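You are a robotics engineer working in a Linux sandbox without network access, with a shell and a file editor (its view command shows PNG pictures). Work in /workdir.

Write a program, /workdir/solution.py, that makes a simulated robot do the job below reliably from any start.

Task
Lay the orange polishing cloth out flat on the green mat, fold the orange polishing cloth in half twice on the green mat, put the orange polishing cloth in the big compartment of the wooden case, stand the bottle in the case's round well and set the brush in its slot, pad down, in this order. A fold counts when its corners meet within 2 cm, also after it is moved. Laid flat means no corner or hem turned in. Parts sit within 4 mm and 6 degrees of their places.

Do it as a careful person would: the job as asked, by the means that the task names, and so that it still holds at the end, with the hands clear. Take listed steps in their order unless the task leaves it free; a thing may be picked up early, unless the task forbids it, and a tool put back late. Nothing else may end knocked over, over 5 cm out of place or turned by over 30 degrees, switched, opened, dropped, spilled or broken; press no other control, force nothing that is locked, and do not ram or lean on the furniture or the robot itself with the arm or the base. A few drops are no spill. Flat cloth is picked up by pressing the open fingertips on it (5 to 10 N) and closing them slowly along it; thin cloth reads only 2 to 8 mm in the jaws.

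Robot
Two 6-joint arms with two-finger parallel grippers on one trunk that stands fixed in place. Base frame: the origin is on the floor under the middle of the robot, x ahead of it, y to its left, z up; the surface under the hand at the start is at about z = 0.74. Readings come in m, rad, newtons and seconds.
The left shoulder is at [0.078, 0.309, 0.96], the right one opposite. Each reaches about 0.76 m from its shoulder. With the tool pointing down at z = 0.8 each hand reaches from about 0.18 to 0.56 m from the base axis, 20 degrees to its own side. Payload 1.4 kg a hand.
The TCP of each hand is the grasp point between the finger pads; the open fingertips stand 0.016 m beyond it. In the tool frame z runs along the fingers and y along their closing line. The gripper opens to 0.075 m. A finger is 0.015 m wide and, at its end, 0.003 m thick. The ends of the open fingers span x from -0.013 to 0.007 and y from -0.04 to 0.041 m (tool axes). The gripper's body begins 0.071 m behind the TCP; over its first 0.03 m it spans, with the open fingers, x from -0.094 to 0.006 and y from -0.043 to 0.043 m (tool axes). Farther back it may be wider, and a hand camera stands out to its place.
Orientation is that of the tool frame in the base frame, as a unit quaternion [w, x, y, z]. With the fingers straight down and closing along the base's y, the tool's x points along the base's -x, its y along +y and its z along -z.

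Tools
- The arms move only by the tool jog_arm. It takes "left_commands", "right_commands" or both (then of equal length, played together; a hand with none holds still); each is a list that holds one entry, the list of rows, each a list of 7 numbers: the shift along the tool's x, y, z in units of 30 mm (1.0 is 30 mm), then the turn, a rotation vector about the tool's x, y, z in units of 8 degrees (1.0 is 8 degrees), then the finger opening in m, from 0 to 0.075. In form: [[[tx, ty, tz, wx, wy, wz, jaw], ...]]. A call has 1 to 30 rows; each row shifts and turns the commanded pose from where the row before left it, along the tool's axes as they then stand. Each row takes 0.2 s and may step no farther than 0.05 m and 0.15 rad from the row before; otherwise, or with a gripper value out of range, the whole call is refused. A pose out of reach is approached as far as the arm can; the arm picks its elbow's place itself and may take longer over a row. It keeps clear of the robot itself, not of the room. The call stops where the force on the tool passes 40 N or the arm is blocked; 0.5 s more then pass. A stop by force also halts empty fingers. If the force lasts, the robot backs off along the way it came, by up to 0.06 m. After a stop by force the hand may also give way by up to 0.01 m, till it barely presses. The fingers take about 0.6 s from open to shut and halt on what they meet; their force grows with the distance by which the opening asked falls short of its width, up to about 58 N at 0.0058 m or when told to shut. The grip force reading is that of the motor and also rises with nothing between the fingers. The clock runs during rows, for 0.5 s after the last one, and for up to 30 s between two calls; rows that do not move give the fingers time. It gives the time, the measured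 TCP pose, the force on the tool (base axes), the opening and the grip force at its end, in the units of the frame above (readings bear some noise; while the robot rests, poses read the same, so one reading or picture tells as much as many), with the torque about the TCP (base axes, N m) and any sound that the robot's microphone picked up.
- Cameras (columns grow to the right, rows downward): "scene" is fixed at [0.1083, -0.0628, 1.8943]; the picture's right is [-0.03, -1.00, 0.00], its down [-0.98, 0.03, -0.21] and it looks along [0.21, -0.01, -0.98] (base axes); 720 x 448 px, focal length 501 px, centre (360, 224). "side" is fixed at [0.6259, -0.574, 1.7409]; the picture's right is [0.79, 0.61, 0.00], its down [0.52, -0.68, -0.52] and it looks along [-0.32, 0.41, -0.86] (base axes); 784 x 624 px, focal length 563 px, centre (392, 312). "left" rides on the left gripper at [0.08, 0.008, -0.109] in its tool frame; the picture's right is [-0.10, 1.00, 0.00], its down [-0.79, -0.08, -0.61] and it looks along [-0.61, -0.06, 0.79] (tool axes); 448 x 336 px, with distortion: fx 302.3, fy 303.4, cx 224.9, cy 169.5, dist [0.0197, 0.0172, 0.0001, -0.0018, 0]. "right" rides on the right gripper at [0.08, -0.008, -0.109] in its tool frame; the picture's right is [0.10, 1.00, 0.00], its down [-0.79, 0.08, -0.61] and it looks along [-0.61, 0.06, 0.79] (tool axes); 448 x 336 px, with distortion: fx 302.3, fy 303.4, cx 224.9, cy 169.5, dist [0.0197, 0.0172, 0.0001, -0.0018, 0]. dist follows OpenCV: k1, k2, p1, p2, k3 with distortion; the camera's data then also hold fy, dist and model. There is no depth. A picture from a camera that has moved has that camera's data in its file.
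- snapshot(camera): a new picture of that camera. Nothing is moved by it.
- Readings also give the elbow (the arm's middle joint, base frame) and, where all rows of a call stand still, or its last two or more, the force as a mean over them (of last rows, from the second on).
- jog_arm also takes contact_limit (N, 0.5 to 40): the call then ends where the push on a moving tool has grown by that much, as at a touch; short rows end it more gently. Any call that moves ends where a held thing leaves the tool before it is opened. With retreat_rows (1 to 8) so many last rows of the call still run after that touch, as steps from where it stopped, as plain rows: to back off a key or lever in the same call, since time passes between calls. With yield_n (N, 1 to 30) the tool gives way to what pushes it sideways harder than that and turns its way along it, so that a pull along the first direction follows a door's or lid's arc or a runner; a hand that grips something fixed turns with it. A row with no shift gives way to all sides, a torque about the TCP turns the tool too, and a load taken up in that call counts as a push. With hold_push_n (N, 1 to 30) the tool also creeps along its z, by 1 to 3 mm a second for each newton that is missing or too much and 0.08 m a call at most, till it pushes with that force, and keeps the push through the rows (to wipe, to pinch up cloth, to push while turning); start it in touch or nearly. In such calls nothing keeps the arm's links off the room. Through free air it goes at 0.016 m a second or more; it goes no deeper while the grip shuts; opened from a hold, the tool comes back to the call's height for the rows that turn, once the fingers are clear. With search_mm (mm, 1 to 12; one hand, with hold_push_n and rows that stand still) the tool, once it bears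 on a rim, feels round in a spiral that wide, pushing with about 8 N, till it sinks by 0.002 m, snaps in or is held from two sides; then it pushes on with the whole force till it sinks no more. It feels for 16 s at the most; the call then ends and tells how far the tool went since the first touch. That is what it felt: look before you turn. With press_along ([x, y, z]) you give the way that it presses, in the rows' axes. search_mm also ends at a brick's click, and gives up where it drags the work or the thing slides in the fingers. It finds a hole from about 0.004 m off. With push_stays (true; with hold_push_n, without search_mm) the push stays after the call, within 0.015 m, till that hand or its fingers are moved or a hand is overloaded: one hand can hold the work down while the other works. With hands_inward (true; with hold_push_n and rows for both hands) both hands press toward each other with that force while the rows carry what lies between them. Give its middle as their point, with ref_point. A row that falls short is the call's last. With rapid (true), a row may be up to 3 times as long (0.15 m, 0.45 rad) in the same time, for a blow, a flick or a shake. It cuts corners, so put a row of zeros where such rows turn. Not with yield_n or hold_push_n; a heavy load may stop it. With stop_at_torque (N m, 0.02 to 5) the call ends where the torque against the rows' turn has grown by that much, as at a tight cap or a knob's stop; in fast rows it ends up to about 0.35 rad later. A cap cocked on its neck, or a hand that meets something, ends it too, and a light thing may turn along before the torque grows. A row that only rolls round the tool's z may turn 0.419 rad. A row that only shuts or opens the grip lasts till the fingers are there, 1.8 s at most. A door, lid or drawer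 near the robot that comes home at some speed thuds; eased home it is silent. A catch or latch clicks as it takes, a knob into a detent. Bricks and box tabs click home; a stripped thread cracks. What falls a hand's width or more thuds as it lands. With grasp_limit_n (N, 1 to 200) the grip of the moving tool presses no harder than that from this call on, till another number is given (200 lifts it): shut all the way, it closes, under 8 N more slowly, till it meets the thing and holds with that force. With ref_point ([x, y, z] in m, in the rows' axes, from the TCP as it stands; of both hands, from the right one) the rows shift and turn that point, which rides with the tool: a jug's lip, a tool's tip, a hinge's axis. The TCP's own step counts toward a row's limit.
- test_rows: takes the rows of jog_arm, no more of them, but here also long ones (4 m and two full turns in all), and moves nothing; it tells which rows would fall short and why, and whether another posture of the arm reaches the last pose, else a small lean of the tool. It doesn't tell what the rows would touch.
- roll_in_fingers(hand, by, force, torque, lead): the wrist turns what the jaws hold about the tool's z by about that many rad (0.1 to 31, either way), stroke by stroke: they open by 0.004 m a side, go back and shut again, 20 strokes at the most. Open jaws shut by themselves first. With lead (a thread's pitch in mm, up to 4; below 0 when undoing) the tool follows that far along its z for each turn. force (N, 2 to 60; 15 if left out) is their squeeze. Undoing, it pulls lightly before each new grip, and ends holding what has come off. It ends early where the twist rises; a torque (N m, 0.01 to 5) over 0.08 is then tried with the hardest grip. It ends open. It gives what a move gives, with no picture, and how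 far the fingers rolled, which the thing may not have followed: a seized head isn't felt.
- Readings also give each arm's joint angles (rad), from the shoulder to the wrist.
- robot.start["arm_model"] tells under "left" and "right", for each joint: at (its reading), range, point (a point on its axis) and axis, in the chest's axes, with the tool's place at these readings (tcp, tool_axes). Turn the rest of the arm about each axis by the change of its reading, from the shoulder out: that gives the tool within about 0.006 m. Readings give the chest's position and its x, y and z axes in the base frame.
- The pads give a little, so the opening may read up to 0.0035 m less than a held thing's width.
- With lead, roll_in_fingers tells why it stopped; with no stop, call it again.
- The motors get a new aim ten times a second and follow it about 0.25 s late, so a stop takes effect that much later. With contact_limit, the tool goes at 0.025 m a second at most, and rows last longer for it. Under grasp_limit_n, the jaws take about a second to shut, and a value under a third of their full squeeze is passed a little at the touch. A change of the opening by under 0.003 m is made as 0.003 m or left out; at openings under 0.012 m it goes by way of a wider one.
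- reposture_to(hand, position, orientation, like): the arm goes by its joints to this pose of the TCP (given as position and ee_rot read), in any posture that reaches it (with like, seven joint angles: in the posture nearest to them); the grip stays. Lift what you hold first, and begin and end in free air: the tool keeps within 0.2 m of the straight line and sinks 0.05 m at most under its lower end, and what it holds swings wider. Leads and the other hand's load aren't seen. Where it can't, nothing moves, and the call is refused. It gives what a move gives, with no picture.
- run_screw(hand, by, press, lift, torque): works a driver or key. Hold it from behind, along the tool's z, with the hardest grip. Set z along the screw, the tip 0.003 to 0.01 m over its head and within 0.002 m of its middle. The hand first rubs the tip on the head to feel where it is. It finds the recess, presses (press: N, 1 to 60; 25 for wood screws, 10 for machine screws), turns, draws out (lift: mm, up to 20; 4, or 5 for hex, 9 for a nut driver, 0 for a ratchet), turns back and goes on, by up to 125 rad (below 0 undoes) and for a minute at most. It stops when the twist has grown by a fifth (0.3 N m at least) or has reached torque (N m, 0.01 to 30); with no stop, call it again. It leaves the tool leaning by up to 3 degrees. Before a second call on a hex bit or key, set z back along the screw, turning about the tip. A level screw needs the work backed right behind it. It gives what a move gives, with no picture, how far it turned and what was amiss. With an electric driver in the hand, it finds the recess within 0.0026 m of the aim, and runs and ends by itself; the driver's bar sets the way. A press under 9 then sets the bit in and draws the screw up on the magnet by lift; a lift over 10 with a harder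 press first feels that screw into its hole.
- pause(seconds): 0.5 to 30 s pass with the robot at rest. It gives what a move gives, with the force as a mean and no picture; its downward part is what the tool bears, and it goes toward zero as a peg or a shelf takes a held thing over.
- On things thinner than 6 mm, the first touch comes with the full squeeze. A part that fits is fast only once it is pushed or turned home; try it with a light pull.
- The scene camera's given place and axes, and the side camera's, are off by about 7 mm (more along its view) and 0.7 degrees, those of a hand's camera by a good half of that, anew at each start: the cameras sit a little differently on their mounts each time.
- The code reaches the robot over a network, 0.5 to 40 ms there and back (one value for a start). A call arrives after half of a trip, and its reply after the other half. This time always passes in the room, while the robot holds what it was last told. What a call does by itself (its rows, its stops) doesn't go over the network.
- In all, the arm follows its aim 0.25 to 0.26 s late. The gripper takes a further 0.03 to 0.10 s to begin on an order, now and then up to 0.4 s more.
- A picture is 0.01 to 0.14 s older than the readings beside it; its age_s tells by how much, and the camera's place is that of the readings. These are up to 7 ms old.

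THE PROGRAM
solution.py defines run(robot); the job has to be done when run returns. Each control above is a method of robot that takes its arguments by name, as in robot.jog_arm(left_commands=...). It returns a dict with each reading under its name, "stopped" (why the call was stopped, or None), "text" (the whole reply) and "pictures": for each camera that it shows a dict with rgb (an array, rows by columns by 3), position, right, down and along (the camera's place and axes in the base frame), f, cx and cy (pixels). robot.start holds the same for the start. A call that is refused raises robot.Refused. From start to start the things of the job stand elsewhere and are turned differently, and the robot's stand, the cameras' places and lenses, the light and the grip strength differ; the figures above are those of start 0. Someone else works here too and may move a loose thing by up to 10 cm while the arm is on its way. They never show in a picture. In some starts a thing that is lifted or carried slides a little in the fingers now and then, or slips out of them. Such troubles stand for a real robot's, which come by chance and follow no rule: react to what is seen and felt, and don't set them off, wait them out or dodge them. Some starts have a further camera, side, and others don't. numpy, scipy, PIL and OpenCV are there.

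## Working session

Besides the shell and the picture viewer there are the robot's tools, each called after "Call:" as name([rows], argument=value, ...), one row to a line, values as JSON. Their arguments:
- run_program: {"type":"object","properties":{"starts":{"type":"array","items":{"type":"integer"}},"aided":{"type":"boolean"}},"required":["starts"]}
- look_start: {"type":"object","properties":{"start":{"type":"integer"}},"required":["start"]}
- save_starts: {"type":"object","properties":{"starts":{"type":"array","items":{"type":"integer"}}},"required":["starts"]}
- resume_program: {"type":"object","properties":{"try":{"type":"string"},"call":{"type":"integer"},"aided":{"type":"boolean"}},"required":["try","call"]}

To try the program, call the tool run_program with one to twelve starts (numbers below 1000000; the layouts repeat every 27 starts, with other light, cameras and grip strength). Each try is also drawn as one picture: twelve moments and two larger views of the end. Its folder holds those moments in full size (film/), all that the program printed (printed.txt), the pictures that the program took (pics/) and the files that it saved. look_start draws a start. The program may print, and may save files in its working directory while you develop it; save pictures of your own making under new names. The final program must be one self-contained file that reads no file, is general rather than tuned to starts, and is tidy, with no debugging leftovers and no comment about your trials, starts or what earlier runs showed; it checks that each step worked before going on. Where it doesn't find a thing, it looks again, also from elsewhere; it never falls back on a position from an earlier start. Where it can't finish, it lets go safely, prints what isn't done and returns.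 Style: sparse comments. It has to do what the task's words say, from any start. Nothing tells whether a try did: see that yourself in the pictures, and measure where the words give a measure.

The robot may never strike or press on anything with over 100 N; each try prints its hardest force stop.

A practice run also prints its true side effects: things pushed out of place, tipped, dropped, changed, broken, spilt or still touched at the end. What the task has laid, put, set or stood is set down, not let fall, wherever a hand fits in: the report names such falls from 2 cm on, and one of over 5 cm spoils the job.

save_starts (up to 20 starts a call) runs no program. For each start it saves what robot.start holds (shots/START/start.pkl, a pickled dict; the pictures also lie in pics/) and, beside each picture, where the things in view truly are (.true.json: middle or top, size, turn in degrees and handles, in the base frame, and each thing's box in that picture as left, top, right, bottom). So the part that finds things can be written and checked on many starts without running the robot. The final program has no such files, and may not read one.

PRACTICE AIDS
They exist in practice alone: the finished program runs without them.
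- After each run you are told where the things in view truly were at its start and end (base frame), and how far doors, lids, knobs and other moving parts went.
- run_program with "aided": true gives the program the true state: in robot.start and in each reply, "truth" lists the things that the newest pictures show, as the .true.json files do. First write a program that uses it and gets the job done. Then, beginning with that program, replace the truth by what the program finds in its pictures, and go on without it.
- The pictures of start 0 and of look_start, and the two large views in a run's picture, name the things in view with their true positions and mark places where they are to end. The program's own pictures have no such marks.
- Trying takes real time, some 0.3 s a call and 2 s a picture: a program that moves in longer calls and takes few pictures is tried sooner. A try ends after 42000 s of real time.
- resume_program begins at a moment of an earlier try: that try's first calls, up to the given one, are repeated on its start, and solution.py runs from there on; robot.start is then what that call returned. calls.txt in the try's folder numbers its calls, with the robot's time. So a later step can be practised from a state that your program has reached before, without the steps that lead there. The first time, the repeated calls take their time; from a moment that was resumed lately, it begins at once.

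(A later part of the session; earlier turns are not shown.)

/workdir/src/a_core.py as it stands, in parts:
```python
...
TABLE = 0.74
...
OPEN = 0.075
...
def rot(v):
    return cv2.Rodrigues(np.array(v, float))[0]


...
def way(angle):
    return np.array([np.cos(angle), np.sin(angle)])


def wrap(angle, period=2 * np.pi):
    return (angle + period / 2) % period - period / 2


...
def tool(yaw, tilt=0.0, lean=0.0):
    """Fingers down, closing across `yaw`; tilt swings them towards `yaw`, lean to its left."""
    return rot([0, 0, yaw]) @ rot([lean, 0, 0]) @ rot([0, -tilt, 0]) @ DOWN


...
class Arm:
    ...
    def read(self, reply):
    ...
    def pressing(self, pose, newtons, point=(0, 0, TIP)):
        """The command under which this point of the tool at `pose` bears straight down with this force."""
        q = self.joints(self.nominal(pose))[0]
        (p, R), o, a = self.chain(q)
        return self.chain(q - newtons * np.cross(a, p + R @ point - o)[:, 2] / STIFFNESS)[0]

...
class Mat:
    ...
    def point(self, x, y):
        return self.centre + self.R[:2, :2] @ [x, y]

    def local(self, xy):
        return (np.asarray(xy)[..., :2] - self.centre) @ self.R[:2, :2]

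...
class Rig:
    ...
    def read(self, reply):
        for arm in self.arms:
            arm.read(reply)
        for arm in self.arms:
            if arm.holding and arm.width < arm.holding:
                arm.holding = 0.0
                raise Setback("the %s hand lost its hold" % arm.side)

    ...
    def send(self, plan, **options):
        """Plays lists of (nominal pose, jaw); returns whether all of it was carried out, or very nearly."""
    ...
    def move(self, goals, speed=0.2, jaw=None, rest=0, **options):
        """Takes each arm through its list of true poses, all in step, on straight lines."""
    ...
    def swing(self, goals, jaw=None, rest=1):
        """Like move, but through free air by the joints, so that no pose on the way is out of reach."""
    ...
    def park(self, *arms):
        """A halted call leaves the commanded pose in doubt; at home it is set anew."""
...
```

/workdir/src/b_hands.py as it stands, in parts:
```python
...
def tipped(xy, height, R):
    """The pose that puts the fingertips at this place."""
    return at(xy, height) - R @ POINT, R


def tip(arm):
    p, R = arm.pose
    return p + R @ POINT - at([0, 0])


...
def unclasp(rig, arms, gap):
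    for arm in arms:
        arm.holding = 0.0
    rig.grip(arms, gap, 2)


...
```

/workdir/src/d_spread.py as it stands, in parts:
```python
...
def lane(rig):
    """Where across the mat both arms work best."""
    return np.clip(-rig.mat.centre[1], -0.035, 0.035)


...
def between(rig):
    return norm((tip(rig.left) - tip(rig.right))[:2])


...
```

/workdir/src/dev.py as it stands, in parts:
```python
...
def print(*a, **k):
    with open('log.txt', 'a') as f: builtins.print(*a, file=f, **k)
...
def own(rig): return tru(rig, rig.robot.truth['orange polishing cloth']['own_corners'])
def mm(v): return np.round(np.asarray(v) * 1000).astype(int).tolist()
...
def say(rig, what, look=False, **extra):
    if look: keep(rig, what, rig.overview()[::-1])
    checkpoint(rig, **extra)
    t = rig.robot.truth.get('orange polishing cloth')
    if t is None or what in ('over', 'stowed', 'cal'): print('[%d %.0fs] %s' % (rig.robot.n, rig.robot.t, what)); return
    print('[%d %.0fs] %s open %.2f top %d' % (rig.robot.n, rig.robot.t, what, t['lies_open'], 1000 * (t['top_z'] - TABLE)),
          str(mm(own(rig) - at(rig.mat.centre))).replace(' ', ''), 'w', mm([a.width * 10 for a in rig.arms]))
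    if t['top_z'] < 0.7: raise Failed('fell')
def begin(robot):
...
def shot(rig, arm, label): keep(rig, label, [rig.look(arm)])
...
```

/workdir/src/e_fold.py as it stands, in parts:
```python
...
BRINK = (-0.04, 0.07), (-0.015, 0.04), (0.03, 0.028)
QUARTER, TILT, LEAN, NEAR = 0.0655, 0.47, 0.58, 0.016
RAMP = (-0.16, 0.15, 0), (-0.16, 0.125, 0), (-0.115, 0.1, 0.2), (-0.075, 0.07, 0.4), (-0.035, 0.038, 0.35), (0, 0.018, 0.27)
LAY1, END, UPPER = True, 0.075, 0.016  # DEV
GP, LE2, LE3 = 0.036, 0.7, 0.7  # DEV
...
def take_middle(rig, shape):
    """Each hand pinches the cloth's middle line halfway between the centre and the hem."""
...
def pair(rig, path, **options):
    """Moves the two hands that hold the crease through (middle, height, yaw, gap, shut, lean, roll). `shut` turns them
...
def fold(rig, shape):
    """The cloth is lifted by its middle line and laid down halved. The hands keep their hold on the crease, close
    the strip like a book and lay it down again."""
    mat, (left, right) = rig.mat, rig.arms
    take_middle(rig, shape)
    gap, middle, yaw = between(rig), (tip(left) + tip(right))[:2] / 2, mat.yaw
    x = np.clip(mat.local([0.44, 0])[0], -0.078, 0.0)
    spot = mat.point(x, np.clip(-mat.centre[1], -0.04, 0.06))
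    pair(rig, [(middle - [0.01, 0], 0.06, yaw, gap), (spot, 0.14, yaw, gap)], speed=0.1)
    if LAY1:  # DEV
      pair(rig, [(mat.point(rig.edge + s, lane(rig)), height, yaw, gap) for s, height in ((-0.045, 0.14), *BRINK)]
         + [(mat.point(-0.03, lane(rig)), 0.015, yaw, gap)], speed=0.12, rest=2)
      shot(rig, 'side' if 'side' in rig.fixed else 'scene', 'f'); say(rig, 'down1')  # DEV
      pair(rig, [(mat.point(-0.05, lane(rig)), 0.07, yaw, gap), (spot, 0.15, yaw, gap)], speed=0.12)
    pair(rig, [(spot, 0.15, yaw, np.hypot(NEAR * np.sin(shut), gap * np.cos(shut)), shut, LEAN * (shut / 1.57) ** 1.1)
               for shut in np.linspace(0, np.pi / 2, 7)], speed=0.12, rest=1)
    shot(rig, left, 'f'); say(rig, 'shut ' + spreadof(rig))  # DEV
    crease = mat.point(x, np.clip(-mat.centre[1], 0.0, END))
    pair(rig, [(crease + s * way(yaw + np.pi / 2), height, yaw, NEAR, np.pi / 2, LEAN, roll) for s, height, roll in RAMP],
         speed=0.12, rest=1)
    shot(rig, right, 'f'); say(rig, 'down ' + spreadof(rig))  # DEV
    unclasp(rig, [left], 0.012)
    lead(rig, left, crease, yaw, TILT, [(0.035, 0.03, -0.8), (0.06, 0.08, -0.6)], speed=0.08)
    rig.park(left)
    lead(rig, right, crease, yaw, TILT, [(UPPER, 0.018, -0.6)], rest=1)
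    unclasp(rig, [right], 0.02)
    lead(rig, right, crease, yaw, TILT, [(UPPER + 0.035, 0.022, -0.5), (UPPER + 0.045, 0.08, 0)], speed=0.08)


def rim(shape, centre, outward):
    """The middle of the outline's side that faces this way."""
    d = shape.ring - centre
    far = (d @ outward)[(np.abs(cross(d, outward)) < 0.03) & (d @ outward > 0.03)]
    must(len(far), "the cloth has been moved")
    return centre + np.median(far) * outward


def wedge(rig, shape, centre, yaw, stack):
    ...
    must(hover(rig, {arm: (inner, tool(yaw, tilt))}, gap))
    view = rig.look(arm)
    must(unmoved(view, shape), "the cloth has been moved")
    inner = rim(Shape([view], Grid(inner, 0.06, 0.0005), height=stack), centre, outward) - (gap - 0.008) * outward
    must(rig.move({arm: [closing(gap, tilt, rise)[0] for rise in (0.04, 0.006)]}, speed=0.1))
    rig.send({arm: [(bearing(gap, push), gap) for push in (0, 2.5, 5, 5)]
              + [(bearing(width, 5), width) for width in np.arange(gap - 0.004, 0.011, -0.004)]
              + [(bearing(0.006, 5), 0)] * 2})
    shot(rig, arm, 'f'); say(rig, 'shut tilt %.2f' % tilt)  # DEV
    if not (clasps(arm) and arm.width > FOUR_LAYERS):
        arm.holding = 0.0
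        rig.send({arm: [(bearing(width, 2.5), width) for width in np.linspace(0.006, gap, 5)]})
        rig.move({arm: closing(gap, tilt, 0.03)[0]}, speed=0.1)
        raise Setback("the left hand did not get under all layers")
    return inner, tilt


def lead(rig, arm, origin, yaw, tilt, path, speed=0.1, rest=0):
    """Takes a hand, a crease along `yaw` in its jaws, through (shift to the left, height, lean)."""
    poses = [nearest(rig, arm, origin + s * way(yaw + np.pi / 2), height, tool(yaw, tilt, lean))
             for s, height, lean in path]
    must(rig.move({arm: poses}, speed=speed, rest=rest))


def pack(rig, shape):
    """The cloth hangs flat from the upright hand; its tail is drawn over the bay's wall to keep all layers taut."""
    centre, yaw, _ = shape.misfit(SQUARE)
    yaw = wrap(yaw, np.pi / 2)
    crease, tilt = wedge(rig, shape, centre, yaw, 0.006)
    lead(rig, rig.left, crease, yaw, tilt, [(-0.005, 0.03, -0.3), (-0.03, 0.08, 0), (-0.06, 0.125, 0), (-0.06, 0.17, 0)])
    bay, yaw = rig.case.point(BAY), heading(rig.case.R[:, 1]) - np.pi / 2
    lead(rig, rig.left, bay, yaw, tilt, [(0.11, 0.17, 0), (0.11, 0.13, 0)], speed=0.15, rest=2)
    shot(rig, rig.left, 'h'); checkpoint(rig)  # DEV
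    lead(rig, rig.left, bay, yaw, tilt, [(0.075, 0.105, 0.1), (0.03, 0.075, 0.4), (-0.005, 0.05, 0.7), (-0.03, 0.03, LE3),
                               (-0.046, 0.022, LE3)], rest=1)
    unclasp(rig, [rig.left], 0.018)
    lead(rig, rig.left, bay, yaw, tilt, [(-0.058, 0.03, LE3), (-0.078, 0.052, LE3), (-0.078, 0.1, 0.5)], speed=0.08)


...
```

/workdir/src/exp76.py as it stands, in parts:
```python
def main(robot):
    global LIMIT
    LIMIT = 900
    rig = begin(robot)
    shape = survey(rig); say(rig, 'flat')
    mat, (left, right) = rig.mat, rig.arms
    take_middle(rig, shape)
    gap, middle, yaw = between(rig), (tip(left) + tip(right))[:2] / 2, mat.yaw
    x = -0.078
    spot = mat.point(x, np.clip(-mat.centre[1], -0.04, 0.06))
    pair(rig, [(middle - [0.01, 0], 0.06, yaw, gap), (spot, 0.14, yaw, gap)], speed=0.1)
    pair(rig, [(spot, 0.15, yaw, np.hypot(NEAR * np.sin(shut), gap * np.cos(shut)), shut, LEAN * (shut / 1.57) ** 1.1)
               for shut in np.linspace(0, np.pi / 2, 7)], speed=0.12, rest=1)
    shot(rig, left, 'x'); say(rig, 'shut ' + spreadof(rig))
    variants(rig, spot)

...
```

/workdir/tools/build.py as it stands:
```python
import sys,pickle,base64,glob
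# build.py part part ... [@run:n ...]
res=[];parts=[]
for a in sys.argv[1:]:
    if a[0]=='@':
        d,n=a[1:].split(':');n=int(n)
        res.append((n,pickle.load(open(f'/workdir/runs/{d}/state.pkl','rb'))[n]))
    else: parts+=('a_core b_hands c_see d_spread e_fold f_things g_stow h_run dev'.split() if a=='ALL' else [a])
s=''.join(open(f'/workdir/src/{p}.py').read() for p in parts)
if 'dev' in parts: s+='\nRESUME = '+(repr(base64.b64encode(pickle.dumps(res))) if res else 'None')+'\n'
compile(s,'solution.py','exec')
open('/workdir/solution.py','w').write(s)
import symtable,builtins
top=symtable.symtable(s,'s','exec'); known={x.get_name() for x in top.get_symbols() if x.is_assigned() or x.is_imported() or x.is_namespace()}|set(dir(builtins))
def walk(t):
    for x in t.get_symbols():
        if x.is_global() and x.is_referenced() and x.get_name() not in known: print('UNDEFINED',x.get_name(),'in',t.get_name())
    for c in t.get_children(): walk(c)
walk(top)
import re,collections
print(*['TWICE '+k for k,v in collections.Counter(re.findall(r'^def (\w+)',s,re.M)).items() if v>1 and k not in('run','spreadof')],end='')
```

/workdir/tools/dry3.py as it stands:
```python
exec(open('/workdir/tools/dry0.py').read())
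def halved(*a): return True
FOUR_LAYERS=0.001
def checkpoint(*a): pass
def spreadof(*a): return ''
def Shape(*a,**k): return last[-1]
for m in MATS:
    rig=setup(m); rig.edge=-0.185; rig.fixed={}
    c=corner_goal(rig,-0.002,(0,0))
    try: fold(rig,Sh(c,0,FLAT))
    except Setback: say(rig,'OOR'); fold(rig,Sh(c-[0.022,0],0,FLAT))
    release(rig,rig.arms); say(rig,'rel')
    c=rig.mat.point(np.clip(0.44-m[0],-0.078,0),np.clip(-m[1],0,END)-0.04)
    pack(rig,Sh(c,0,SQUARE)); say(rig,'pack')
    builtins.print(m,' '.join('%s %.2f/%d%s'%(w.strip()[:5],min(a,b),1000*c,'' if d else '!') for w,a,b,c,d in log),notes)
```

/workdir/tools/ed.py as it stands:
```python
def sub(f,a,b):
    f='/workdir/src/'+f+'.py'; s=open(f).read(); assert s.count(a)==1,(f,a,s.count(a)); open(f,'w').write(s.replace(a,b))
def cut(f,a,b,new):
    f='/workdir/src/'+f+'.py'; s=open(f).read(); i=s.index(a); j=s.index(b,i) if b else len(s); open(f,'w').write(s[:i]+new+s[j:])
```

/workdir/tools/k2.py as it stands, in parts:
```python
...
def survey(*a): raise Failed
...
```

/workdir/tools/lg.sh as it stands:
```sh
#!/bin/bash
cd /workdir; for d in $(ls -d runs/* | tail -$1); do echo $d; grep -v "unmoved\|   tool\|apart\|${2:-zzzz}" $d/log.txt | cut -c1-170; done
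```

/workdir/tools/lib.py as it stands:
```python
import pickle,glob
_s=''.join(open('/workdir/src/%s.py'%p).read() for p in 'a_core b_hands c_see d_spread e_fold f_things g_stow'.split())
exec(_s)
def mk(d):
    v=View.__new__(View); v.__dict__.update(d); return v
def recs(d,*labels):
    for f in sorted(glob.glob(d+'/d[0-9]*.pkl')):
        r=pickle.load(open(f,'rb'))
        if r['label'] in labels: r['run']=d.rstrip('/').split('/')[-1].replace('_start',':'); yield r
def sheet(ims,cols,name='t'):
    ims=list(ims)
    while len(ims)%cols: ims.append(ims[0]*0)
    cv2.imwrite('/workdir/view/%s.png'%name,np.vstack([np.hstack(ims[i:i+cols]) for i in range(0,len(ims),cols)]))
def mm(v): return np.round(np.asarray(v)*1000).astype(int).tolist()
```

```bash
cd /workdir && python3 - <<'E'
exec(open('tools/ed.py').read())
sub('e_fold','RAMP = (-0.16, 0.15, 0), (-0.16, 0.125, 0), (-0.115, 0.1, 0.2), (-0.075, 0.07, 0.4), (-0.035, 0.038, 0.35), (0, 0.018, 0.27)',
 'RAMP = ((-0.2, 0.15, 0.3), (-0.2, 0.12, 0.45), (-0.16, 0.108, 0.5), (-0.12, 0.092, 0.55), (-0.075, 0.07, 0.55),\n        (-0.035, 0.045, 0.5), (0, 0.02, 0.35))')
sub('e_fold','LAY1, END, UPPER = True, 0.075, 0.016','LAY1, END, UPPER, PSI = False, 0.075, 0.016, 0.95')
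cut('e_fold',"    shot(rig, right, 'f'); say(rig, 'down ' ","def rim(",'''    rel(rig, 'down', yaw)  # DEV
    centre = crease - 0.055 * way(yaw + np.pi / 2)
    turn = [(centre + t * np.array([max(0, -0.052 - x), 0.02]) + 0.055 * way(yaw + t * PSI + np.pi / 2), 0.02, yaw + t * PSI, NEAR, np.pi / 2, LEAN, 0.35)
            for t in np.linspace(0, 1, 6)[1:]]
    pair(rig, turn, speed=0.08, rest=1)
    crease, yaw = turn[-1][0], yaw + PSI
    rel(rig, 'turn', yaw)  # DEV
    unclasp(rig, [left], 0.012)
    lead(rig, left, crease, yaw, TILT, [(0.035, 0.03, -0.8), (0.06, 0.08, -0.6)], speed=0.08)
    rig.park(left)
    rel(rig, 'left', yaw)  # DEV
    lead(rig, right, crease, yaw, TILT, [(UPPER, 0.018, -0.6)], rest=1)
    rel(rig, 'uppr', yaw)  # DEV
    unclasp(rig, [right], 0.02)
    lead(rig, right, crease, yaw, TILT, [(UPPER + 0.035, 0.022, -0.5), (UPPER + 0.045, 0.08, 0)], speed=0.08)
    rel(rig, 'free', yaw)  # DEV


''')
sub('e_fold','''    yaw = wrap(yaw, np.pi / 2)
    crease, tilt''','''    yaw = wrap(yaw - PSI, np.pi / 2) + PSI - np.pi / 2
    crease, tilt''')
sub('e_fold','''    shot(rig, rig.left, 'h'); checkpoint(rig)  # DEV''','''    rel(rig, 'hang', yaw, rig.left)  # DEV''')
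sub('e_fold','''    unclasp(rig, [rig.left], 0.018)''','''    rel(rig, 'bay', yaw, rig.left)  # DEV
    unclasp(rig, [rig.left], 0.018)''')
sub('e_fold','''    shot(rig, arm, 'f'); say(rig, 'shut tilt %.2f' % tilt)  # DEV''','''    rel(rig, 'wedged %.2f w%d' % (tilt, arm.width * 1e4), yaw + np.pi / 2, arm)  # DEV''')
open('src/dev.py','a').write('''
def rel(rig, name, yaw, cam=None):
    shot(rig, cam or rig.right, 'f'); checkpoint(rig); c = own(rig); Rz = rot([0, 0, yaw])
    c = c[getattr(rig, 'order', [0, 1, 2, 3])]
    print('  [%d] %-6s' % (rig.robot.n, name), spreadof(rig), str(mm(((c[1:] - c[0]) @ Rz))).replace(' ', ''), 'b', mm([*rig.mat.local(c[0]), c[0, 2] - TABLE]))
def ordered(rig):
    c = rig.mat.local(own(rig)); c -= c.mean(0)
    rig.order = [int(np.argmax(c @ k)) for k in ((1, 1), (-1, 1), (-1, -1), (1, -1))]
''')
sub('e_fold','''    take_middle(rig, shape)
    gap,''','''    ordered(rig)  # DEV
    take_middle(rig, shape)
    gap,''')
E
cat tools/ed.py; grep -n "flat\|pinched" runs/166_*/log.txt | cut -c1-90; python3 tools/build.py ALL exp75 @166_start14:117
sed -i 's/^def spreadof.*/def spreadof(*a): return ""\ndef ordered(*a): pass\ndef rel(rig,n,*a): say(rig,n)/; s/c=rig.mat.point(np.clip(0.44-m\[0\],-0.078,0),np.clip(-m\[1\],0,END)-0.04)/c=rig.mat.point(np.clip(0.44-m[0],-0.052,0),np.clip(-m[1],0,END)-0.035)/; s/Sh(c,0,SQUARE)/Sh(c,PSI,SQUARE)/' tools/dry3.py; python3 tools/dry3.py
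```

```text
def sub(f,a,b):
    f='/workdir/src/'+f+'.py'; s=open(f).read(); assert s.count(a)==1,(f,a,s.count(a)); open(f,'w').write(s.replace(a,b))
def cut(f,a,b,new):
    f='/workdir/src/'+f+'.py'; s=open(f).read(); i=s.index(a); j=s.index(b,i) if b else len(s); open(f,'w').write(s[:i]+new+s[j:])
runs/166_start12/log.txt:21:  flat 6
runs/166_start12/log.txt:26:[147 220s] pinched1 open 0.82 top 42 [[-119,135,8],[-113,-116,
runs/166_start14/log.txt:21:  flat 4
runs/166_start14/log.txt:26:[147 229s] pinched1 open 0.83 top 41 [[-107,169,1],[-121,-82,8
runs/166_start2/log.txt:40:  flat 7
runs/166_start2/log.txt:45:[233 366s] pinched1 open 0.83 top 41 [[-110,130,1],[-120,-125,1
runs/166_start27/log.txt:28:  flat 10
runs/166_start27/log.txt:33:[176 273s] pinched1 open 0.83 top 42 [[-112,164,1],[-112,-86,3
runs/166_start34/log.txt:21:  flat 11
runs/166_start34/log.txt:26:[147 239s] pinched1 open 0.82 top 41 [[-115,-97,1],[-132,154,1
runs/166_start4/log.txt:39:  flat 7
runs/166_start4/log.txt:44:[227 389s] pinched1 open 0.84 top 43 [[-113,167,2],[97,148,13],
runs/166_start43/log.txt:36:  flat 8
runs/166_start43/log.txt:41:[217 348s] pinched1 open 0.83 top 43 [[90,167,2],[-115,154,13]
runs/166_start47/log.txt:29:  flat 6
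runs/166_start47/log.txt:34:[180 276s] pinched1 open 0.82 top 42 [[101,-110,1],[-108,-112,
runs/166_start48/log.txt:21:  flat 8
runs/166_start48/log.txt:26:[147 216s] pinched1 open 0.83 top 39 [[-128,156,2],[-118,-95,2
(0.475, -0.155) pinch 0.31/36 shut 0.29/17 down 0.28/16 turn 0.13/17 left 0.12/17 uppr 0.79/342 free 0.79/329 rel 0.31/381 wedge 0.13/267 hang 0.12/217 bay 0.56/337 pack 0.37/299 []
(0.525, -0.155) OOR 0.31/93 pinch 0.14/36 shut 0.16/17 down 0.24/16 turn 0.20/17 left 0.12/17 uppr 0.88/347 free 0.88/333 rel 0.31/392 wedge 0.13/288 hang 0.12/230 bay 0.47/347 pack 0.29/309 []
(0.525, -0.005) pinch 0.33/36 shut 0.36/17 down 0.65/16 turn 0.33/17 left 0.27/17 uppr 0.81/273 free 0.91/257 rel 0.31/319 wedge 0.22/351 hang 0.12/288 bay 0.69/489 pack 0.77/453 []
(0.475, 0.045) pinch 0.34/36 shut 0.58/17 down 0.61/16 turn 0.34/17 left 0.29/17 uppr 0.82/225 free 0.83/210 rel 0.31/266 wedge 0.17/364 hang 0.12/305 bay 0.54/536 pack 0.69/500 []
(0.475, -0.105) pinch 0.34/36 shut 0.47/17 down 0.55/16 turn 0.20/17 left 0.12/17 uppr 0.99/295 free 0.99/281 rel 0.31/334 wedge 0.15/303 hang 0.12/253 bay 0.63/388 pack 0.43/351 []
(0.425, -0.055) pinch 0.35/36 shut 0.62/17 down 0.58/16 turn 0.22/17 left 0.13/17 uppr 0.96/265 free 0.96/251 rel 0.31/302 wedge 0.17/317 hang 0.12/266 bay 0.71/430 pack 0.54/393 []
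(0.525, -0.105) pinch 0.18/36 shut 0.21/17 down 0.52/16 turn 0.28/17 left 0.20/17 uppr 0.91/300 free 1.02/286 rel 0.31/346 wedge 0.14/323 hang 0.12/266 bay 0.53/396 pack 0.36/360 []
(0.475, -0.005) pinch 0.34/36 shut 0.58/17 down 0.63/16 turn 0.26/17 left 0.18/17 uppr 0.98/267 free 0.98/252 rel 0.31/307 wedge 0.15/326 hang 0.12/273 bay 0.67/485 pack 0.67/449 []
(0.525, -0.055) pinch 0.29/36 shut 0.32/17 down 0.65/16 turn 0.33/17 left 0.27/17 uppr 0.81/273 free 0.91/257 rel 0.31/319 wedge 0.22/351 hang 0.12/288 bay 0.72/442 pack 0.59/406 []
(0.475, -0.055) pinch 0.34/36 shut 0.58/17 down 0.63/16 turn 0.26/17 left 0.18/17 uppr 0.98/267 free 0.98/252 rel 0.31/307 wedge 0.15/326 hang 0.12/273 bay 0.70/438 pack 0.54/401 []
(0.425, -0.105) pinch 0.35/36 shut 0.55/17 down 0.60/16 turn 0.17/17 left 0.12/17 uppr 0.95/293 free 0.95/280 rel 0.31/330 wedge 0.15/294 hang 0.12/247 bay 0.63/380 pack 0.43/342 []
(0.425, -0.005) pinch 0.35/36 shut 0.62/17 down 0.58/16 turn 0.22/17 left 0.13/17 uppr 0.96/265 free 0.96/251 rel 0.31/302 wedge 0.17/317 hang 0.12/266 bay 0.68/476 pack 0.66/441 []
(0.575, -0.055) OOR 0.31/92 pinch 0.15/36 shut 0.17/17 down 0.41/16 turn 0.41/17 left 0.31/17 uppr 0.52/287 free 0.68/271 rel 0.31/331 wedge 0.16/383 hang 0.12/312 bay 0.71/452 pack 0.58/416 []
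```

Call:
resume_program(try="166_start14", call=117, aided=true)

```text
start 14: the program ran to its end; ended at 263 s after 60 calls; force stops 0; side effects: none; picture: runs/176_start14/film.png
truly, at the start (base frame, m): orange polishing cloth middle [0.465, -0.309, 0.757], its own corners [[0.476, -0.193, 0.741], [0.47, -0.289, 0.741], [0.515, -0.383, 0.744], [0.474, -0.254, 0.773]], 24% lying open; green mat top [0.525, -0.055, 0.74], turned -90.0 degrees; big compartment of the wooden case top [0.485, 0.298, 0.75], turned -90.0 degrees; cleaner bottle middle [0.523, 0.543, 0.789], turned -73.0 degrees; record brush middle [0.449, 0.432, 0.76], turned -81.0 degrees; cleaning job tray middle [0.485, 0.31, 0.747], turned -90.0 degrees; wooden case middle [0.485, 0.268, 0.758], turned -90.0 degrees
truly, at the end (base frame, m): orange polishing cloth middle [0.489, 0.304, 0.754], its own corners [[0.542, 0.38, 0.756], [0.546, 0.351, 0.751], [0.564, 0.331, 0.751], [0.531, 0.366, 0.764]], 30% lying open; green mat top [0.525, -0.055, 0.74], turned -90.0 degrees; big compartment of the wooden case top [0.485, 0.298, 0.75], turned -90.0 degrees; cleaner bottle middle [0.523, 0.543, 0.789], turned -73.0 degrees; record brush middle [0.449, 0.432, 0.76], turned -81.0 degrees; wooden case middle [0.485, 0.268, 0.758], turned -90.0 degrees; cleaning job tray middle [0.485, 0.31, 0.747], turned -90.0 degrees; channel one fader middle [0.484, -0.698, 0.789], slid to 0.0 (shut 0.0, open 0.07); channel two fader middle [0.481, -0.728, 0.789], slid to 0.008 (shut 0.0, open 0.07); channel three fader middle [0.466, -0.755, 0.789], slid to 0.004 (shut 0.0, open 0.07); channel four fader middle [0.451, -0.781, 0.789], slid to 0.0 (shut 0.0, open 0.07)
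truly, parts that move: channel one fader slides from 0 (shut) to 70 (open) mm: 0 at the start, 0 to 0 on the way, 0 at the end; channel two fader slides from 0 (shut) to 70 (open) mm: 8 at the start, 8 to 8 on the way, 8 at the end; channel three fader slides from 0 (shut) to 70 (open) mm: 4 at the start, 4 to 4 on the way, 4 at the end; channel four fader slides from 0 (shut) to 70 (open) mm: 0 at the start, 0 to 0 on the way, 0 at the end
```

```bash
cd /workdir && tools/lg.sh 1; for s in 12 2 27 34 4 43 47 48; do echo $s $(grep -B3 "^  flat" runs/166_start$s/log.txt | grep -o "^\[[0-9]* " | tail -1) $(grep -A1 "^  flat" runs/166_start$s/log.txt | tail -1| cut -c1-40); done; grep -B3 -A1 "^  flat" runs/166_start14/log.txt | cut -c1-80
```

```text
runs/176_start14
[122 177s] flat open 1.00 top 9 [[-127,168,1],[-136,-84,7],[118,-93,1],[123,159,2]] w [0, 0]
  [132] tent l [106, 108] true [105, -104] [-55, -58] w 19
  [133] tent r [106, 107] true [105, -104] [-57, -59] w 19
[133 192s] pinched open 0.82 top 44 [[-108,167,1],[-116,-82,8],[93,-92,1],[101,157,2]] w [19, 19]
[136 199s] shut 46/46 open 0.11 top 159 [[-136,77,42],[-135,74,41],[-141,43,34],[-122,85,33]] w [19, 19]
  [138] down   28/28 [[-28,-1,1],[-20,0,2],[-14,-14,3]] b [-124, -34, 0]
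  [140] turn   26/26 [[-25,6,1],[-18,4,3],[-15,-14,2]] b [-88, -38, 0]
  [144] left   26/26 [[-25,6,1],[-18,4,3],[-15,-14,2]] b [-88, -38, 0]
  [146] uppr   27/27 [[-26,6,1],[-19,4,2],[-15,-14,2]] b [-87, -38, 0]
  [149] free   28/28 [[-27,5,1],[-20,3,2],[-14,-13,3]] b [-87, -37, 0]
[154 226s] fold [97, 120, 8] open 0.28 top 30 [[-107,-55,1],[-101,-50,2],[-85,-55,3],[-87,-36,0]] w [244, 233]
   spread 28/28 extents [136, 131] yaw 0.74
  [163] wedged 0.45 w30 38/38 [[-27,-3,0],[-1,-7,3],[8,-19,2]] b [-87, -37, 1]
  [166] hang   51/57 [[18,-13,-13],[24,-18,10],[48,-18,25]] b [-12, 476, 19]
  [168] bay    54/54 [[11,14,-8],[15,-15,-13],[33,-35,-13]] b [6, 421, 24]
[175 261s] pack [258, 187, 116] open 0.30 top 31 [[20,435,16],[24,406,11],[42,386,11],[9,421,24]] w [252, 233]
   spread 54/54 extents [134, 30] yaw 0.07
   bay 54/54 14 [142, 150] [76, 86]
[177 263s] PACKED False 54/54 open 0.30 top 31 [[20,435,16],[24,406,11],[42,386,11],[9,421,24]] w [751, 233]
12 TOOL left -1.57 0.25
2 TOOL left -1.57 0.25
27 TOOL left -1.57 0.25
34 TOOL left -1.57 0.35
4 TOOL left -1.57 0.25
43 TOOL left -1.57 0.25
47 TOOL left -1.57 0.25
48 TOOL left -1.57 0.45
  [127] tent l [105, 104] true [103, -104] [-13, -17] w 19
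  [128] tent r [108, 104] true [105, -105] [-16, -19] w 19
  setback the pinch missed the middle
  flat 4
   TOOL left -1.57 0.25
```

```bash
cd /workdir && cat tools/fp.py; python3 tools/fp.py f,bay 4 400 runs/176_start14
```

```text
import sys; sys.path.insert(0,'/workdir/tools')
from lib import *
import os
# fp.py labels cols W run:lo:hi ... : hand pictures and plan views with the true corners
labs,cols,W=sys.argv[1].split(','),int(sys.argv[2]),int(sys.argv[3]); Hh=W*3//4; ims=[]
C=[(255,0,0),(255,255,255),(0,0,0),(255,0,255)]
for a in sys.argv[4:]:
    d,*rg=a.split(':'); lo,hi=map(int,rg) if rg else (0,9999)
    for dd in sorted(glob.glob('/workdir/runs/%s'%d)):
      for r in recs(dd,*labs):
        if not lo<=r['n']<=hi: continue
        vs=[mk(v) for v in r['views']]
        if vs[0].rgb.shape[0]==336:
            im=cv2.resize(vs[0].rgb,(W,Hh),interpolation=cv2.INTER_AREA if W<448 else cv2.INTER_CUBIC); P=vs[0].project(r['own'])*W/448
        else:
            c=np.array(r['truth']['orange polishing cloth']['centre']); v=min(vs,key=lambda v:norm(c-v.pos)/v.K[0,0])
            k=W/(float(os.environ.get('S',0.3))*v.K[0,0]/norm(c-v.pos)); u=v.project(c[None])[0]
            M=np.array([[k,0,W/2-k*u[0]],[0,k,Hh/2-k*u[1]]]); im=cv2.warpAffine(v.rgb,M,(W,Hh),flags=cv2.INTER_CUBIC); P=v.project(r['own'])@M[:,:2].T+M[:,2]
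        im=im[...,::-1].copy()
        for p,c in zip(P,C): cv2.circle(im,tuple(int(x) for x in np.clip(p,-999,999)),2,c,-1)
        cv2.putText(im,'%s %d'%(r['run'],r['n']),(3,12),0,0.4,(255,255,255),1); ims.append(im)
      while len(ims)%int(os.environ.get('G',cols)): ims.append(ims[0]*0)
sheet(ims,cols)Traceback (most recent call last):
  File "/workdir/tools/fp.py", line 23, in <module>
    sheet(ims,cols)
    ~~~~~^^^^^^^^^^
  File "/workdir/tools/lib.py", line 13, in sheet
    cv2.imwrite('/workdir/view/%s.png'%name,np.vstack([np.hstack(ims[i:i+cols]) for i in range(0,len(ims),cols)]))
                                            ~~~~~~~~~^^^^^^^^^^^^^^^^^^^^^^^^^^^^^^^^^^^^^^^^^^^^^^^^^^^^^^^^^^^^
    return _nx.concatenate(arrs, 0, dtype=dtype, casting=casting)
           ~~~~~~~~~~~~~~~^^^^^^^^^^^^^^^^^^^^^^^^^^^^^^^^^^^^^^^
ValueError: need at least one array to concatenate
```

View /workdir/view/t.png

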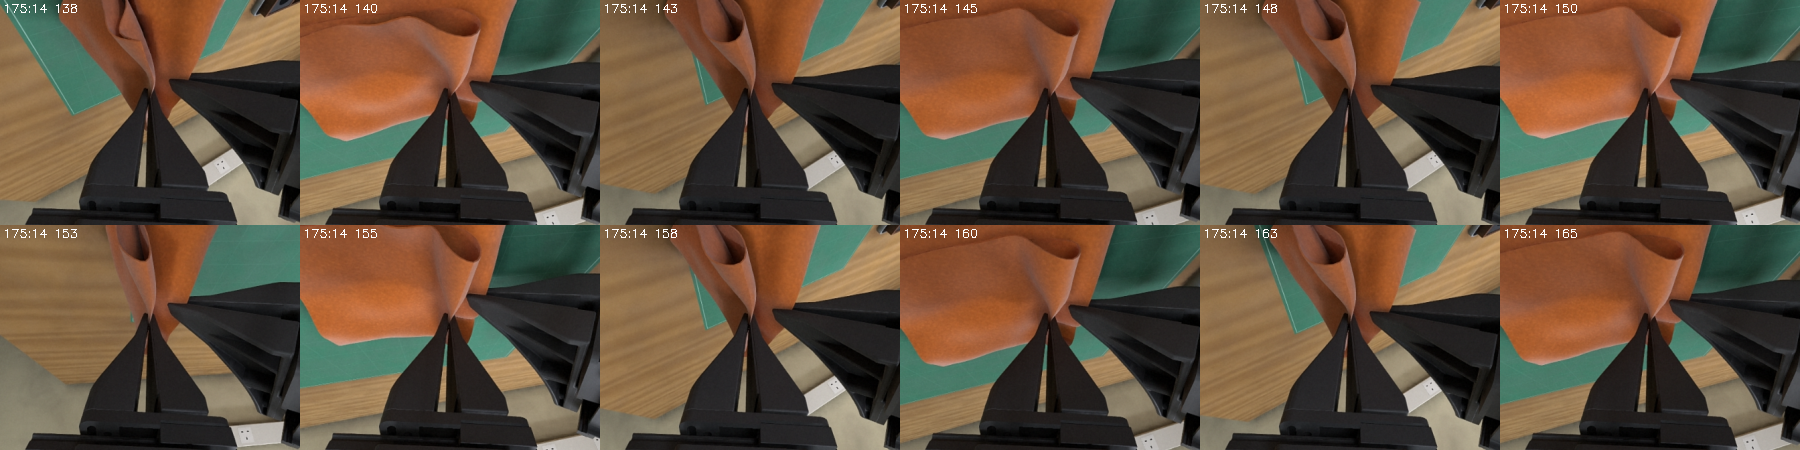

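```bash
cd /workdir && S=0.25 G=1 python3 tools/fp.py f,bay,survey 4 448 176_start14:130:177
```

```text
(no output)
```

View /workdir/view/t.png

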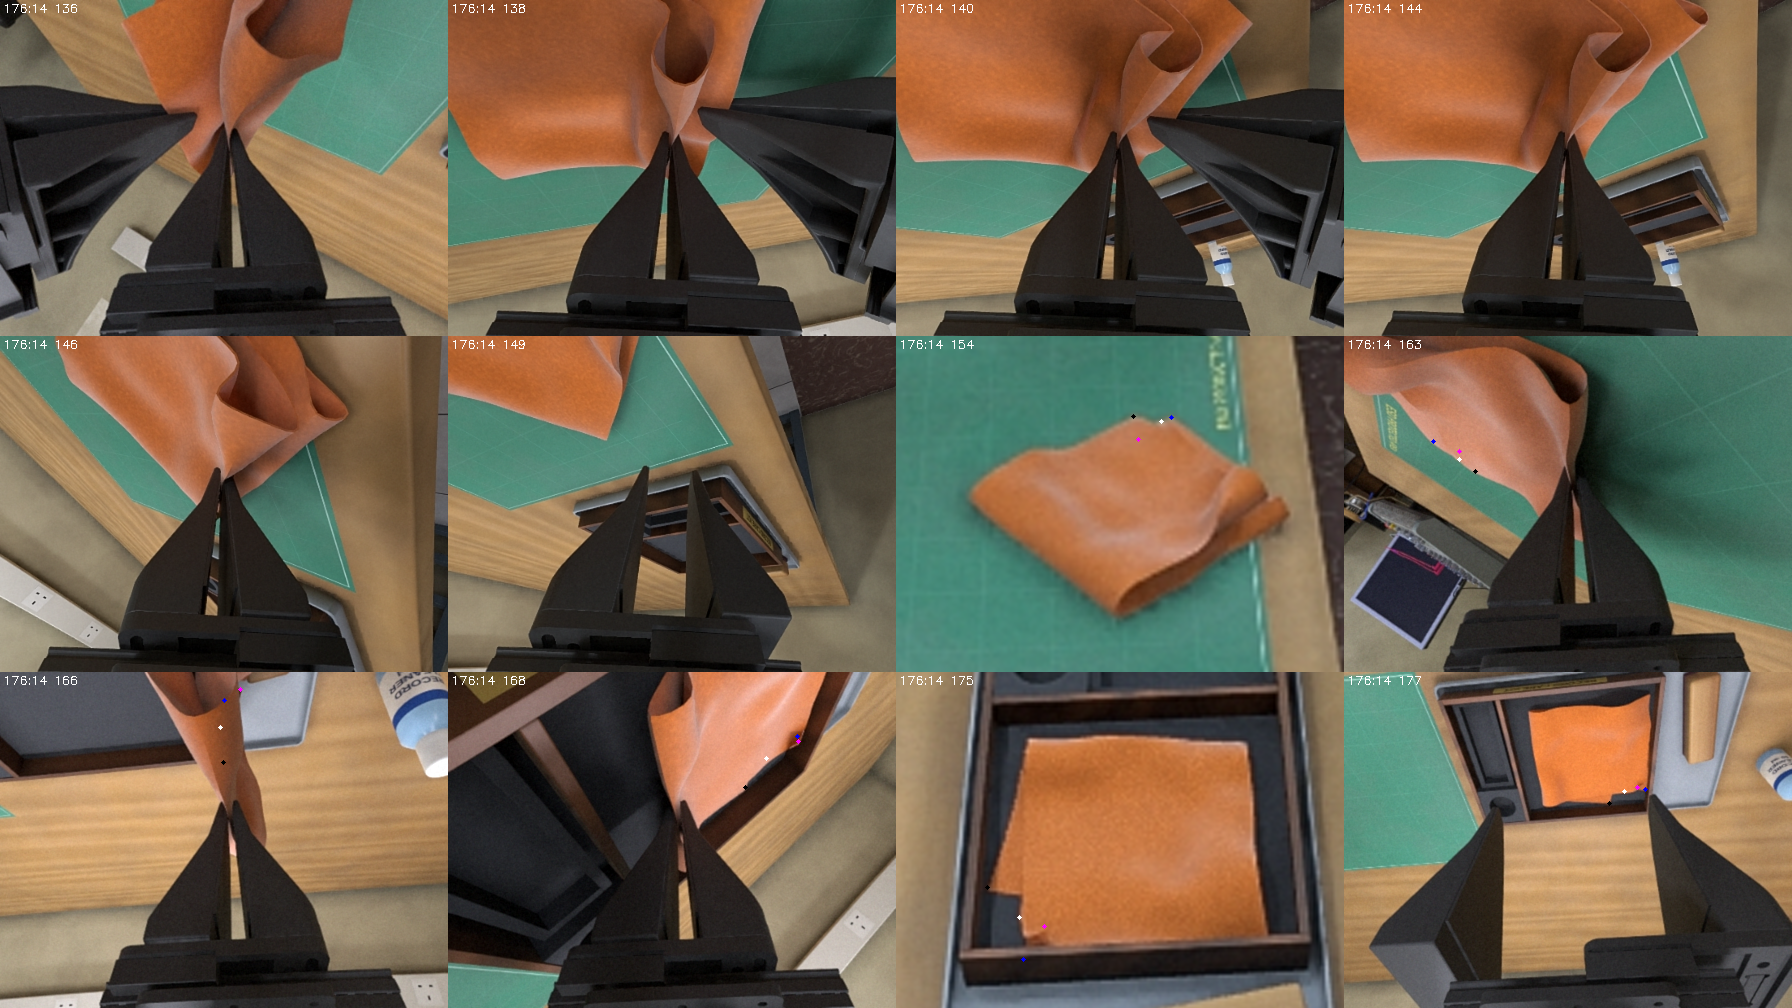

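```bash
cd /workdir && grep -h "fold_once \[\|fold_twice \[" runs/166_*/log.txt runs/149_*/log.txt | cut -c1-150; sed -n '/^def fold_once/,/^def rim/p' src_bak_166/e_fold.py
```

```text
[164 255s] fold_once [85, 10, 72] open 0.51 top 17 [[-131,-100,1],[119,-90,2],[128,-77,1],[-126,-100,1]] w [255, 258]
[189 294s] fold_twice [95, 15, 66] open 0.48 top 28 [[-118,-112,1],[99,-100,4],[109,-91,1],[-112,-111,1]] w [252, 249]
[286 462s] fold_once [89, 11, 71] open 0.51 top 17 [[126,-79,1],[-113,-80,2],[-130,-100,2],[121,-89,1]] w [258, 246]
[323 525s] fold_twice [98, 123, 7] open 0.27 top 30 [[-45,-116,1],[-51,-93,10],[-32,-110,7],[-28,-110,4]] w [267, 255]
[439 710s] fold_once [71, 8, 69] open 0.49 top 17 [[121,-81,5],[112,-92,14],[-136,-106,6],[-132,-102,1]] w [234, 255]
[470 760s] fold_twice [98, 63, 9] open 0.28 top 28 [[-52,-108,1],[-33,-92,1],[-27,-97,6],[-52,-109,1]] w [267, 252]
[309 534s] fold_once [92, 9, 71] open 0.51 top 13 [[-131,-45,5],[122,-25,1],[121,-27,1],[-129,-52,5]] w [248, 259]
[339 592s] fold_twice [94, 123, 5] open 0.27 top 17 [[-26,-47,7],[-28,-46,1],[-16,-37,1],[-19,-44,7]] w [244, 244]
[254 416s] fold_once [73, 5, 69] open 0.51 top 18 [[-116,-2,3],[-112,2,18],[140,-7,1],[141,-6,1]] w [233, 252]
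[279 464s] fold_twice [100, 10, 72] open 0.49 top 18 [[-108,-7,3],[-103,-3,18],[129,-18,1],[142,-7,1]] w [244, 252]
[314 523s] fold_twice [96, 119, 11] open 0.28 top 26 [[-61,-16,1],[-53,-3,21],[-25,-4,2],[-61,-12,1]] w [237, 244]
[605 1058s] fold_once [66, 4, 71] open 0.51 top 10 [[134,-2,7],[-116,-7,1],[-117,-5,1],[137,-4,1]] w [248, 255]
[231 384s] fold_once [83, 9, 75] open 0.51 top 18 [[123,-79,1],[110,-89,12],[-139,-104,4],[-132,-101,2]] w [235, 257]
[266 444s] fold_twice [102, 66, 9] open 0.27 top 27 [[-59,-115,5],[-43,-100,1],[-34,-103,5],[-62,-112,7]] w [250, 252]
[461 775s] fold_once [78, 8, 71] open 0.51 top 16 [[121,-84,4],[-135,-97,2],[-134,-105,1],[120,-96,5]] w [235, 257]
[491 824s] fold_twice [92, 122, 4] open 0.26 top 19 [[-26,-104,1],[-30,-106,7],[-25,-108,7],[-18,-103,1]] w [240, 245]
[173 280s] fold_once [10, 66, 66] open 0.97 top 11 [[106,-95,7],[-132,-87,1],[-126,162,6],[122,153,1]] w [248, 248]
[205 332s] fold_once [9, 68, 67] open 0.97 top 10 [[105,-93,8],[-137,-90,1],[-131,160,6],[115,155,1]] w [248, 248]
[237 380s] fold_once [8, 67, 66] open 0.96 top 10 [[106,-97,8],[-136,-91,1],[-127,159,6],[120,149,1]] w [248, 248]
[269 432s] fold_once [9, 66, 67] open 0.95 top 12 [[108,-97,7],[-134,-97,1],[-134,153,5],[111,152,1]] w [252, 248]
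[301 479s] fold_once [9, 68, 67] open 0.98 top 10 [[106,-99,7],[-136,-94,1],[-130,157,6],[118,150,1]] w [248, 248]
[333 535s] fold_once [10, 67, 67] open 0.96 top 12 [[105,-99,9],[-134,-94,1],[-126,156,6],[118,148,1]] w [248, 248]
[365 582s] fold_once [9, 68, 67] open 0.95 top 12 [[105,-98,9],[-135,-94,1],[-127,156,5],[118,151,1]] w [248, 248]
[397 634s] fold_once [10, 69, 68] open 0.96 top 11 [[113,-95,10],[-128,-93,1],[-125,159,6],[123,152,1]] w [248, 248]
[429 682s] fold_once [10, 68, 69] open 0.97 top 9 [[116,-91,9],[-129,-105,1],[-143,146,4],[104,157,1]] w [252, 248]
[461 729s] fold_once [8, 67, 67] open 0.99 top 11 [[111,-102,9],[-131,-100,1],[-131,152,6],[119,148,1]] w [248, 248]
[298 568s] fold_once [72, 7, 76] open 0.50 top 24 [[-127,21,2],[124,59,5],[120,18,1],[-137,13,2]] w [255, 234]
[328 624s] fold_twice [107, 115, 10] open 0.27 top 38 [[-30,32,5],[-41,35,1],[2,25,3],[-26,27,4]] w [242, 255]
[501 931s] fold_once [11, 69, 67] open 0.96 top 19 [[-131,-96,1],[-138,157,1],[115,153,1],[100,-99,13]] w [247, 250]
[533 991s] fold_once [6, 69, 67] open 0.98 top 14 [[-119,-101,1],[-142,152,1],[109,166,1],[120,-87,12]] w [247, 250]
[549 1020s] fold_once [7, 68, 67] open 0.97 top 14 [[-126,-100,1],[-146,153,1],[107,164,1],[110,-90,12]] w [247, 250]
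[565 1054s] fold_once [8, 69, 68] open 0.97 top 18 [[-123,-103,1],[-151,149,1],[103,166,1],[112,-88,12]] w [247, 250]
[288 513s] fold_once [99, 10, 75] open 0.54 top 17 [[-143,12,2],[-115,-25,1],[131,14,1],[114,13,1]] w [235, 252]
[324 584s] fold_twice [97, 104, 16] open 0.32 top 17 [[-49,-11,2],[1,-6,1],[-34,5,1],[-35,18,2]] w [241, 244]
[494 893s] fold_once [87, 11, 69] open 0.53 top 31 [[117,34,2],[119,14,13],[-129,-21,6],[-139,18,7]] w [235, 235]
[525 950s] fold_twice [84, 109, 9] open 0.33 top 27 [[-33,18,1],[-7,10,1],[-33,-24,8],[-62,-5,8]] w [241, 246]
def fold_once(rig, shape):
    """Both hands lift the cloth by its middle line and draw it over the table's edge, one half on the other."""
    mat, places = rig.mat, {}
    corners = shape.box()[0]
    hems = {side: (corners[1, side] + corners[-1, side]) / 2 for side in (1, -1)}
    centre, across = (hems[1] + hems[-1]) / 2, unit(hems[1] - hems[-1])
    yaw = heading(across) - np.pi / 2
    for arm in rig.arms:
        xy = rim(shape, centre, arm.sign * across) - arm.sign * I1 * across
        R = pinch_tool(rig, arm, xy, yaw - arm.sign * np.pi / 2, 0.1, 0.25, rig.home(rig.other(arm)), [0])
        if R is None:
            near = {arm: corners[-1, arm.sign] + 0.014 * np.array([1, -arm.sign]) for arm in rig.arms}
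            stroke(rig, {arm: (xy, xy + [-0.022, 0.004]) for arm, xy in near.items()})
            raise Setback("the cloth was out of reach")
        print('   TOOL %s %.2f %.2f' % (arm.side, facing(R) - yaw, np.arccos(-R[2, 2])))  # DEV
        places[arm] = xy, R
    must(hover(rig, places, G1) and all(unmoved(rig.look(arm), shape) for arm in places), "the cloth has been moved")
    if not (pinch(rig, places, G1, P1, ease=E1) and halved(rig, places)) or TRIAL:
        iron(rig, places)
        raise Setback("the pinch missed the middle")
    say(rig, 'pinched1')  # DEV
    span, middle = between(rig), (tip(rig.left) + tip(rig.right))[:2] / 2

    def go(*path, **options):
        must(rig.move({arm: [nearest(rig, arm, xy + arm.sign * span / 2 * way(course + np.pi / 2), height,
                                     rot([0, 0, course - yaw]) @ R) for xy, height, course in path]
                       for arm, (_, R) in places.items()}, **options))

    def along(x, *path, **options):
        go(*[(mat.point(x + s, lane(rig)), height, mat.yaw) for s, height in path], **options)

    crease = np.clip(mat.local([0.48, 0])[0], -0.02, 0.1) - 0.015
    go((middle, 0.06, yaw), (middle, 0.14, yaw), speed=0.1)
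    along(rig.edge, *[(s, 0.14) for s in np.linspace(0.12, -0.045, 5)], rest=2)
    shot(rig, 'side' if 'side' in rig.fixed else 'scene', 'g'); say(rig, 'hang1')  # DEV
    along(rig.edge, *BRINK, (crease - rig.edge - 0.02, 0.022), (crease - rig.edge, 0.008), speed=0.12, rest=1)
    shot(rig, rig.right, 'g'); say(rig, 'down1')  # DEV
    rig.left.holding = rig.right.holding = 0.0
    along(crease, (0.012, 0.008), speed=0.06, jaw=0.02, rest=2)
    along(crease, (0.045, 0.01), speed=0.06, jaw=OPEN)
    shot(rig, rig.right, 'g')  # DEV
    along(crease, (0.055, 0.05), speed=0.08)


def rim(shape, centre, outward):
```

```bash
cd /workdir && cat > src/exp77.py <<'E'
def main(robot):
    global LIMIT
    LIMIT = 900
    rig = begin(robot)
    shape = survey(rig); say(rig, 'flat')
    mat, (left, right) = rig.mat, rig.arms
    take_middle(rig, shape)
    gap, middle, yaw = between(rig), (tip(left) + tip(right))[:2] / 2, mat.yaw
    spot = mat.point(-0.078, lane(rig))
    pair(rig, [(middle - [0.01, 0], 0.06, yaw, gap), (spot, 0.14, yaw, gap)], speed=0.1)
    shot(rig, left, 'f')
    pair(rig, [(mat.point(rig.edge + s, lane(rig)), height, yaw, gap) for s, height in ((-0.045, 0.14), *BRINK)]
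         + [(mat.point(-0.045, lane(rig)), 0.02, yaw, gap), (mat.point(-0.03, lane(rig)), 0.008, yaw, gap)], speed=0.12, rest=2)
    shot(rig, left, 'f'); say(rig, 'down1')
    left.holding = right.holding = 0
    pair(rig, [(mat.point(-0.018, lane(rig)), 0.008, yaw, gap)], speed=0.06, jaw=0.02, rest=2)
    pair(rig, [(mat.point(0.015, lane(rig)), 0.01, yaw, gap), (mat.point(0.025, lane(rig)), 0.05, yaw, gap)], speed=0.06, jaw=OPEN)
    def see(what):
        rig.park(); shape = survey(rig)
        left.jaw = OPEN
        rig.swing({left: tipped(mat.point(-0.02, lane(rig) + 0.1), 0.05, tool(-np.pi / 2, 0.5))}); shot(rig, left, 'f'); say(rig, what); rig.park()
        return shape
    shape = see('strip')
    for inset, push in ((0.009, 2.0), (0.009, 4.0)):
        c = rim(shape, shape.centre, way(yaw)) - inset * way(yaw)
        for y in (0.02, 0.06, 0.11):
          for arms in ([[left], [right]] if y < 0.06 else [rig.arms]):
            P = {arm: (c + arm.sign * y * way(yaw + np.pi / 2), tool(-arm.sign * np.pi / 2, 0.47 if y == 0.06 else 0.3)) for arm in arms}
            rig.swing({arm: tipped(xy, 0.04, R) for arm, (xy, R) in P.items()}, jaw=0.005)
            rig.move({arm: tipped(xy, 0.006, R) for arm, (xy, R) in P.items()}, speed=0.06)
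            rig.send({arm: [(arm.pressing(tipped(xy, 0.002, R), f), 0.005) for f in (0, push, push, push)] for arm, (xy, R) in P.items()})
            if y == 0.06: shot(rig, left, 'f')
            rig.move({arm: tipped(xy, 0.04, R) for arm, (xy, R) in P.items()}, speed=0.1)
            if y < 0.06: rig.park()
        shape = see('pressed')
E
python3 tools/build.py ALL exp77 @166_start14:117
```

```text
(no output)
```

Call:
resume_program(try="166_start14", call=117, aided=true)

```text
start 14: the program ran to its end; ended at 314 s after 78 calls; force stops 0; side effects: none; picture: runs/177_start14/film.png
truly, at the start (base frame, m): orange polishing cloth middle [0.465, -0.309, 0.757], its own corners [[0.476, -0.193, 0.741], [0.47, -0.289, 0.741], [0.515, -0.383, 0.744], [0.474, -0.254, 0.773]], 24% lying open; green mat top [0.525, -0.055, 0.74], turned -90.0 degrees; big compartment of the wooden case top [0.485, 0.298, 0.75], turned -90.0 degrees; cleaner bottle middle [0.523, 0.543, 0.789], turned -73.0 degrees; record brush middle [0.449, 0.432, 0.76], turned -81.0 degrees; cleaning job tray middle [0.485, 0.31, 0.747], turned -90.0 degrees; wooden case middle [0.485, 0.268, 0.758], turned -90.0 degrees
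truly, at the end (base frame, m): orange polishing cloth middle [0.442, -0.018, 0.742], its own corners [[0.382, 0.108, 0.742], [0.382, -0.143, 0.748], [0.385, -0.147, 0.741], [0.382, 0.101, 0.741]], 53% lying open; green mat top [0.525, -0.055, 0.74], turned -90.0 degrees; big compartment of the wooden case top [0.485, 0.298, 0.75], turned -90.0 degrees; cleaner bottle middle [0.523, 0.543, 0.789], turned -73.0 degrees; record brush middle [0.449, 0.432, 0.76], turned -81.0 degrees; cleaning job tray middle [0.485, 0.31, 0.747], turned -90.0 degrees; wooden case middle [0.485, 0.268, 0.758], turned -90.0 degrees; channel one fader middle [0.484, -0.698, 0.789], slid to 0.0 (shut 0.0, open 0.07); channel two fader middle [0.481, -0.728, 0.789], slid to 0.008 (shut 0.0, open 0.07); channel three fader middle [0.466, -0.755, 0.789], slid to 0.004 (shut 0.0, open 0.07); channel four fader middle [0.451, -0.781, 0.789], slid to 0.0 (shut 0.0, open 0.07)
truly, parts that move: channel one fader slides from 0 (shut) to 70 (open) mm: 0 at the start, 0 to 0 on the way, 0 at the end; channel two fader slides from 0 (shut) to 70 (open) mm: 8 at the start, 8 to 8 on the way, 8 at the end; channel three fader slides from 0 (shut) to 70 (open) mm: 4 at the start, 4 to 4 on the way, 4 at the end; channel four fader slides from 0 (shut) to 70 (open) mm: 0 at the start, 0 to 0 on the way, 0 at the end
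```

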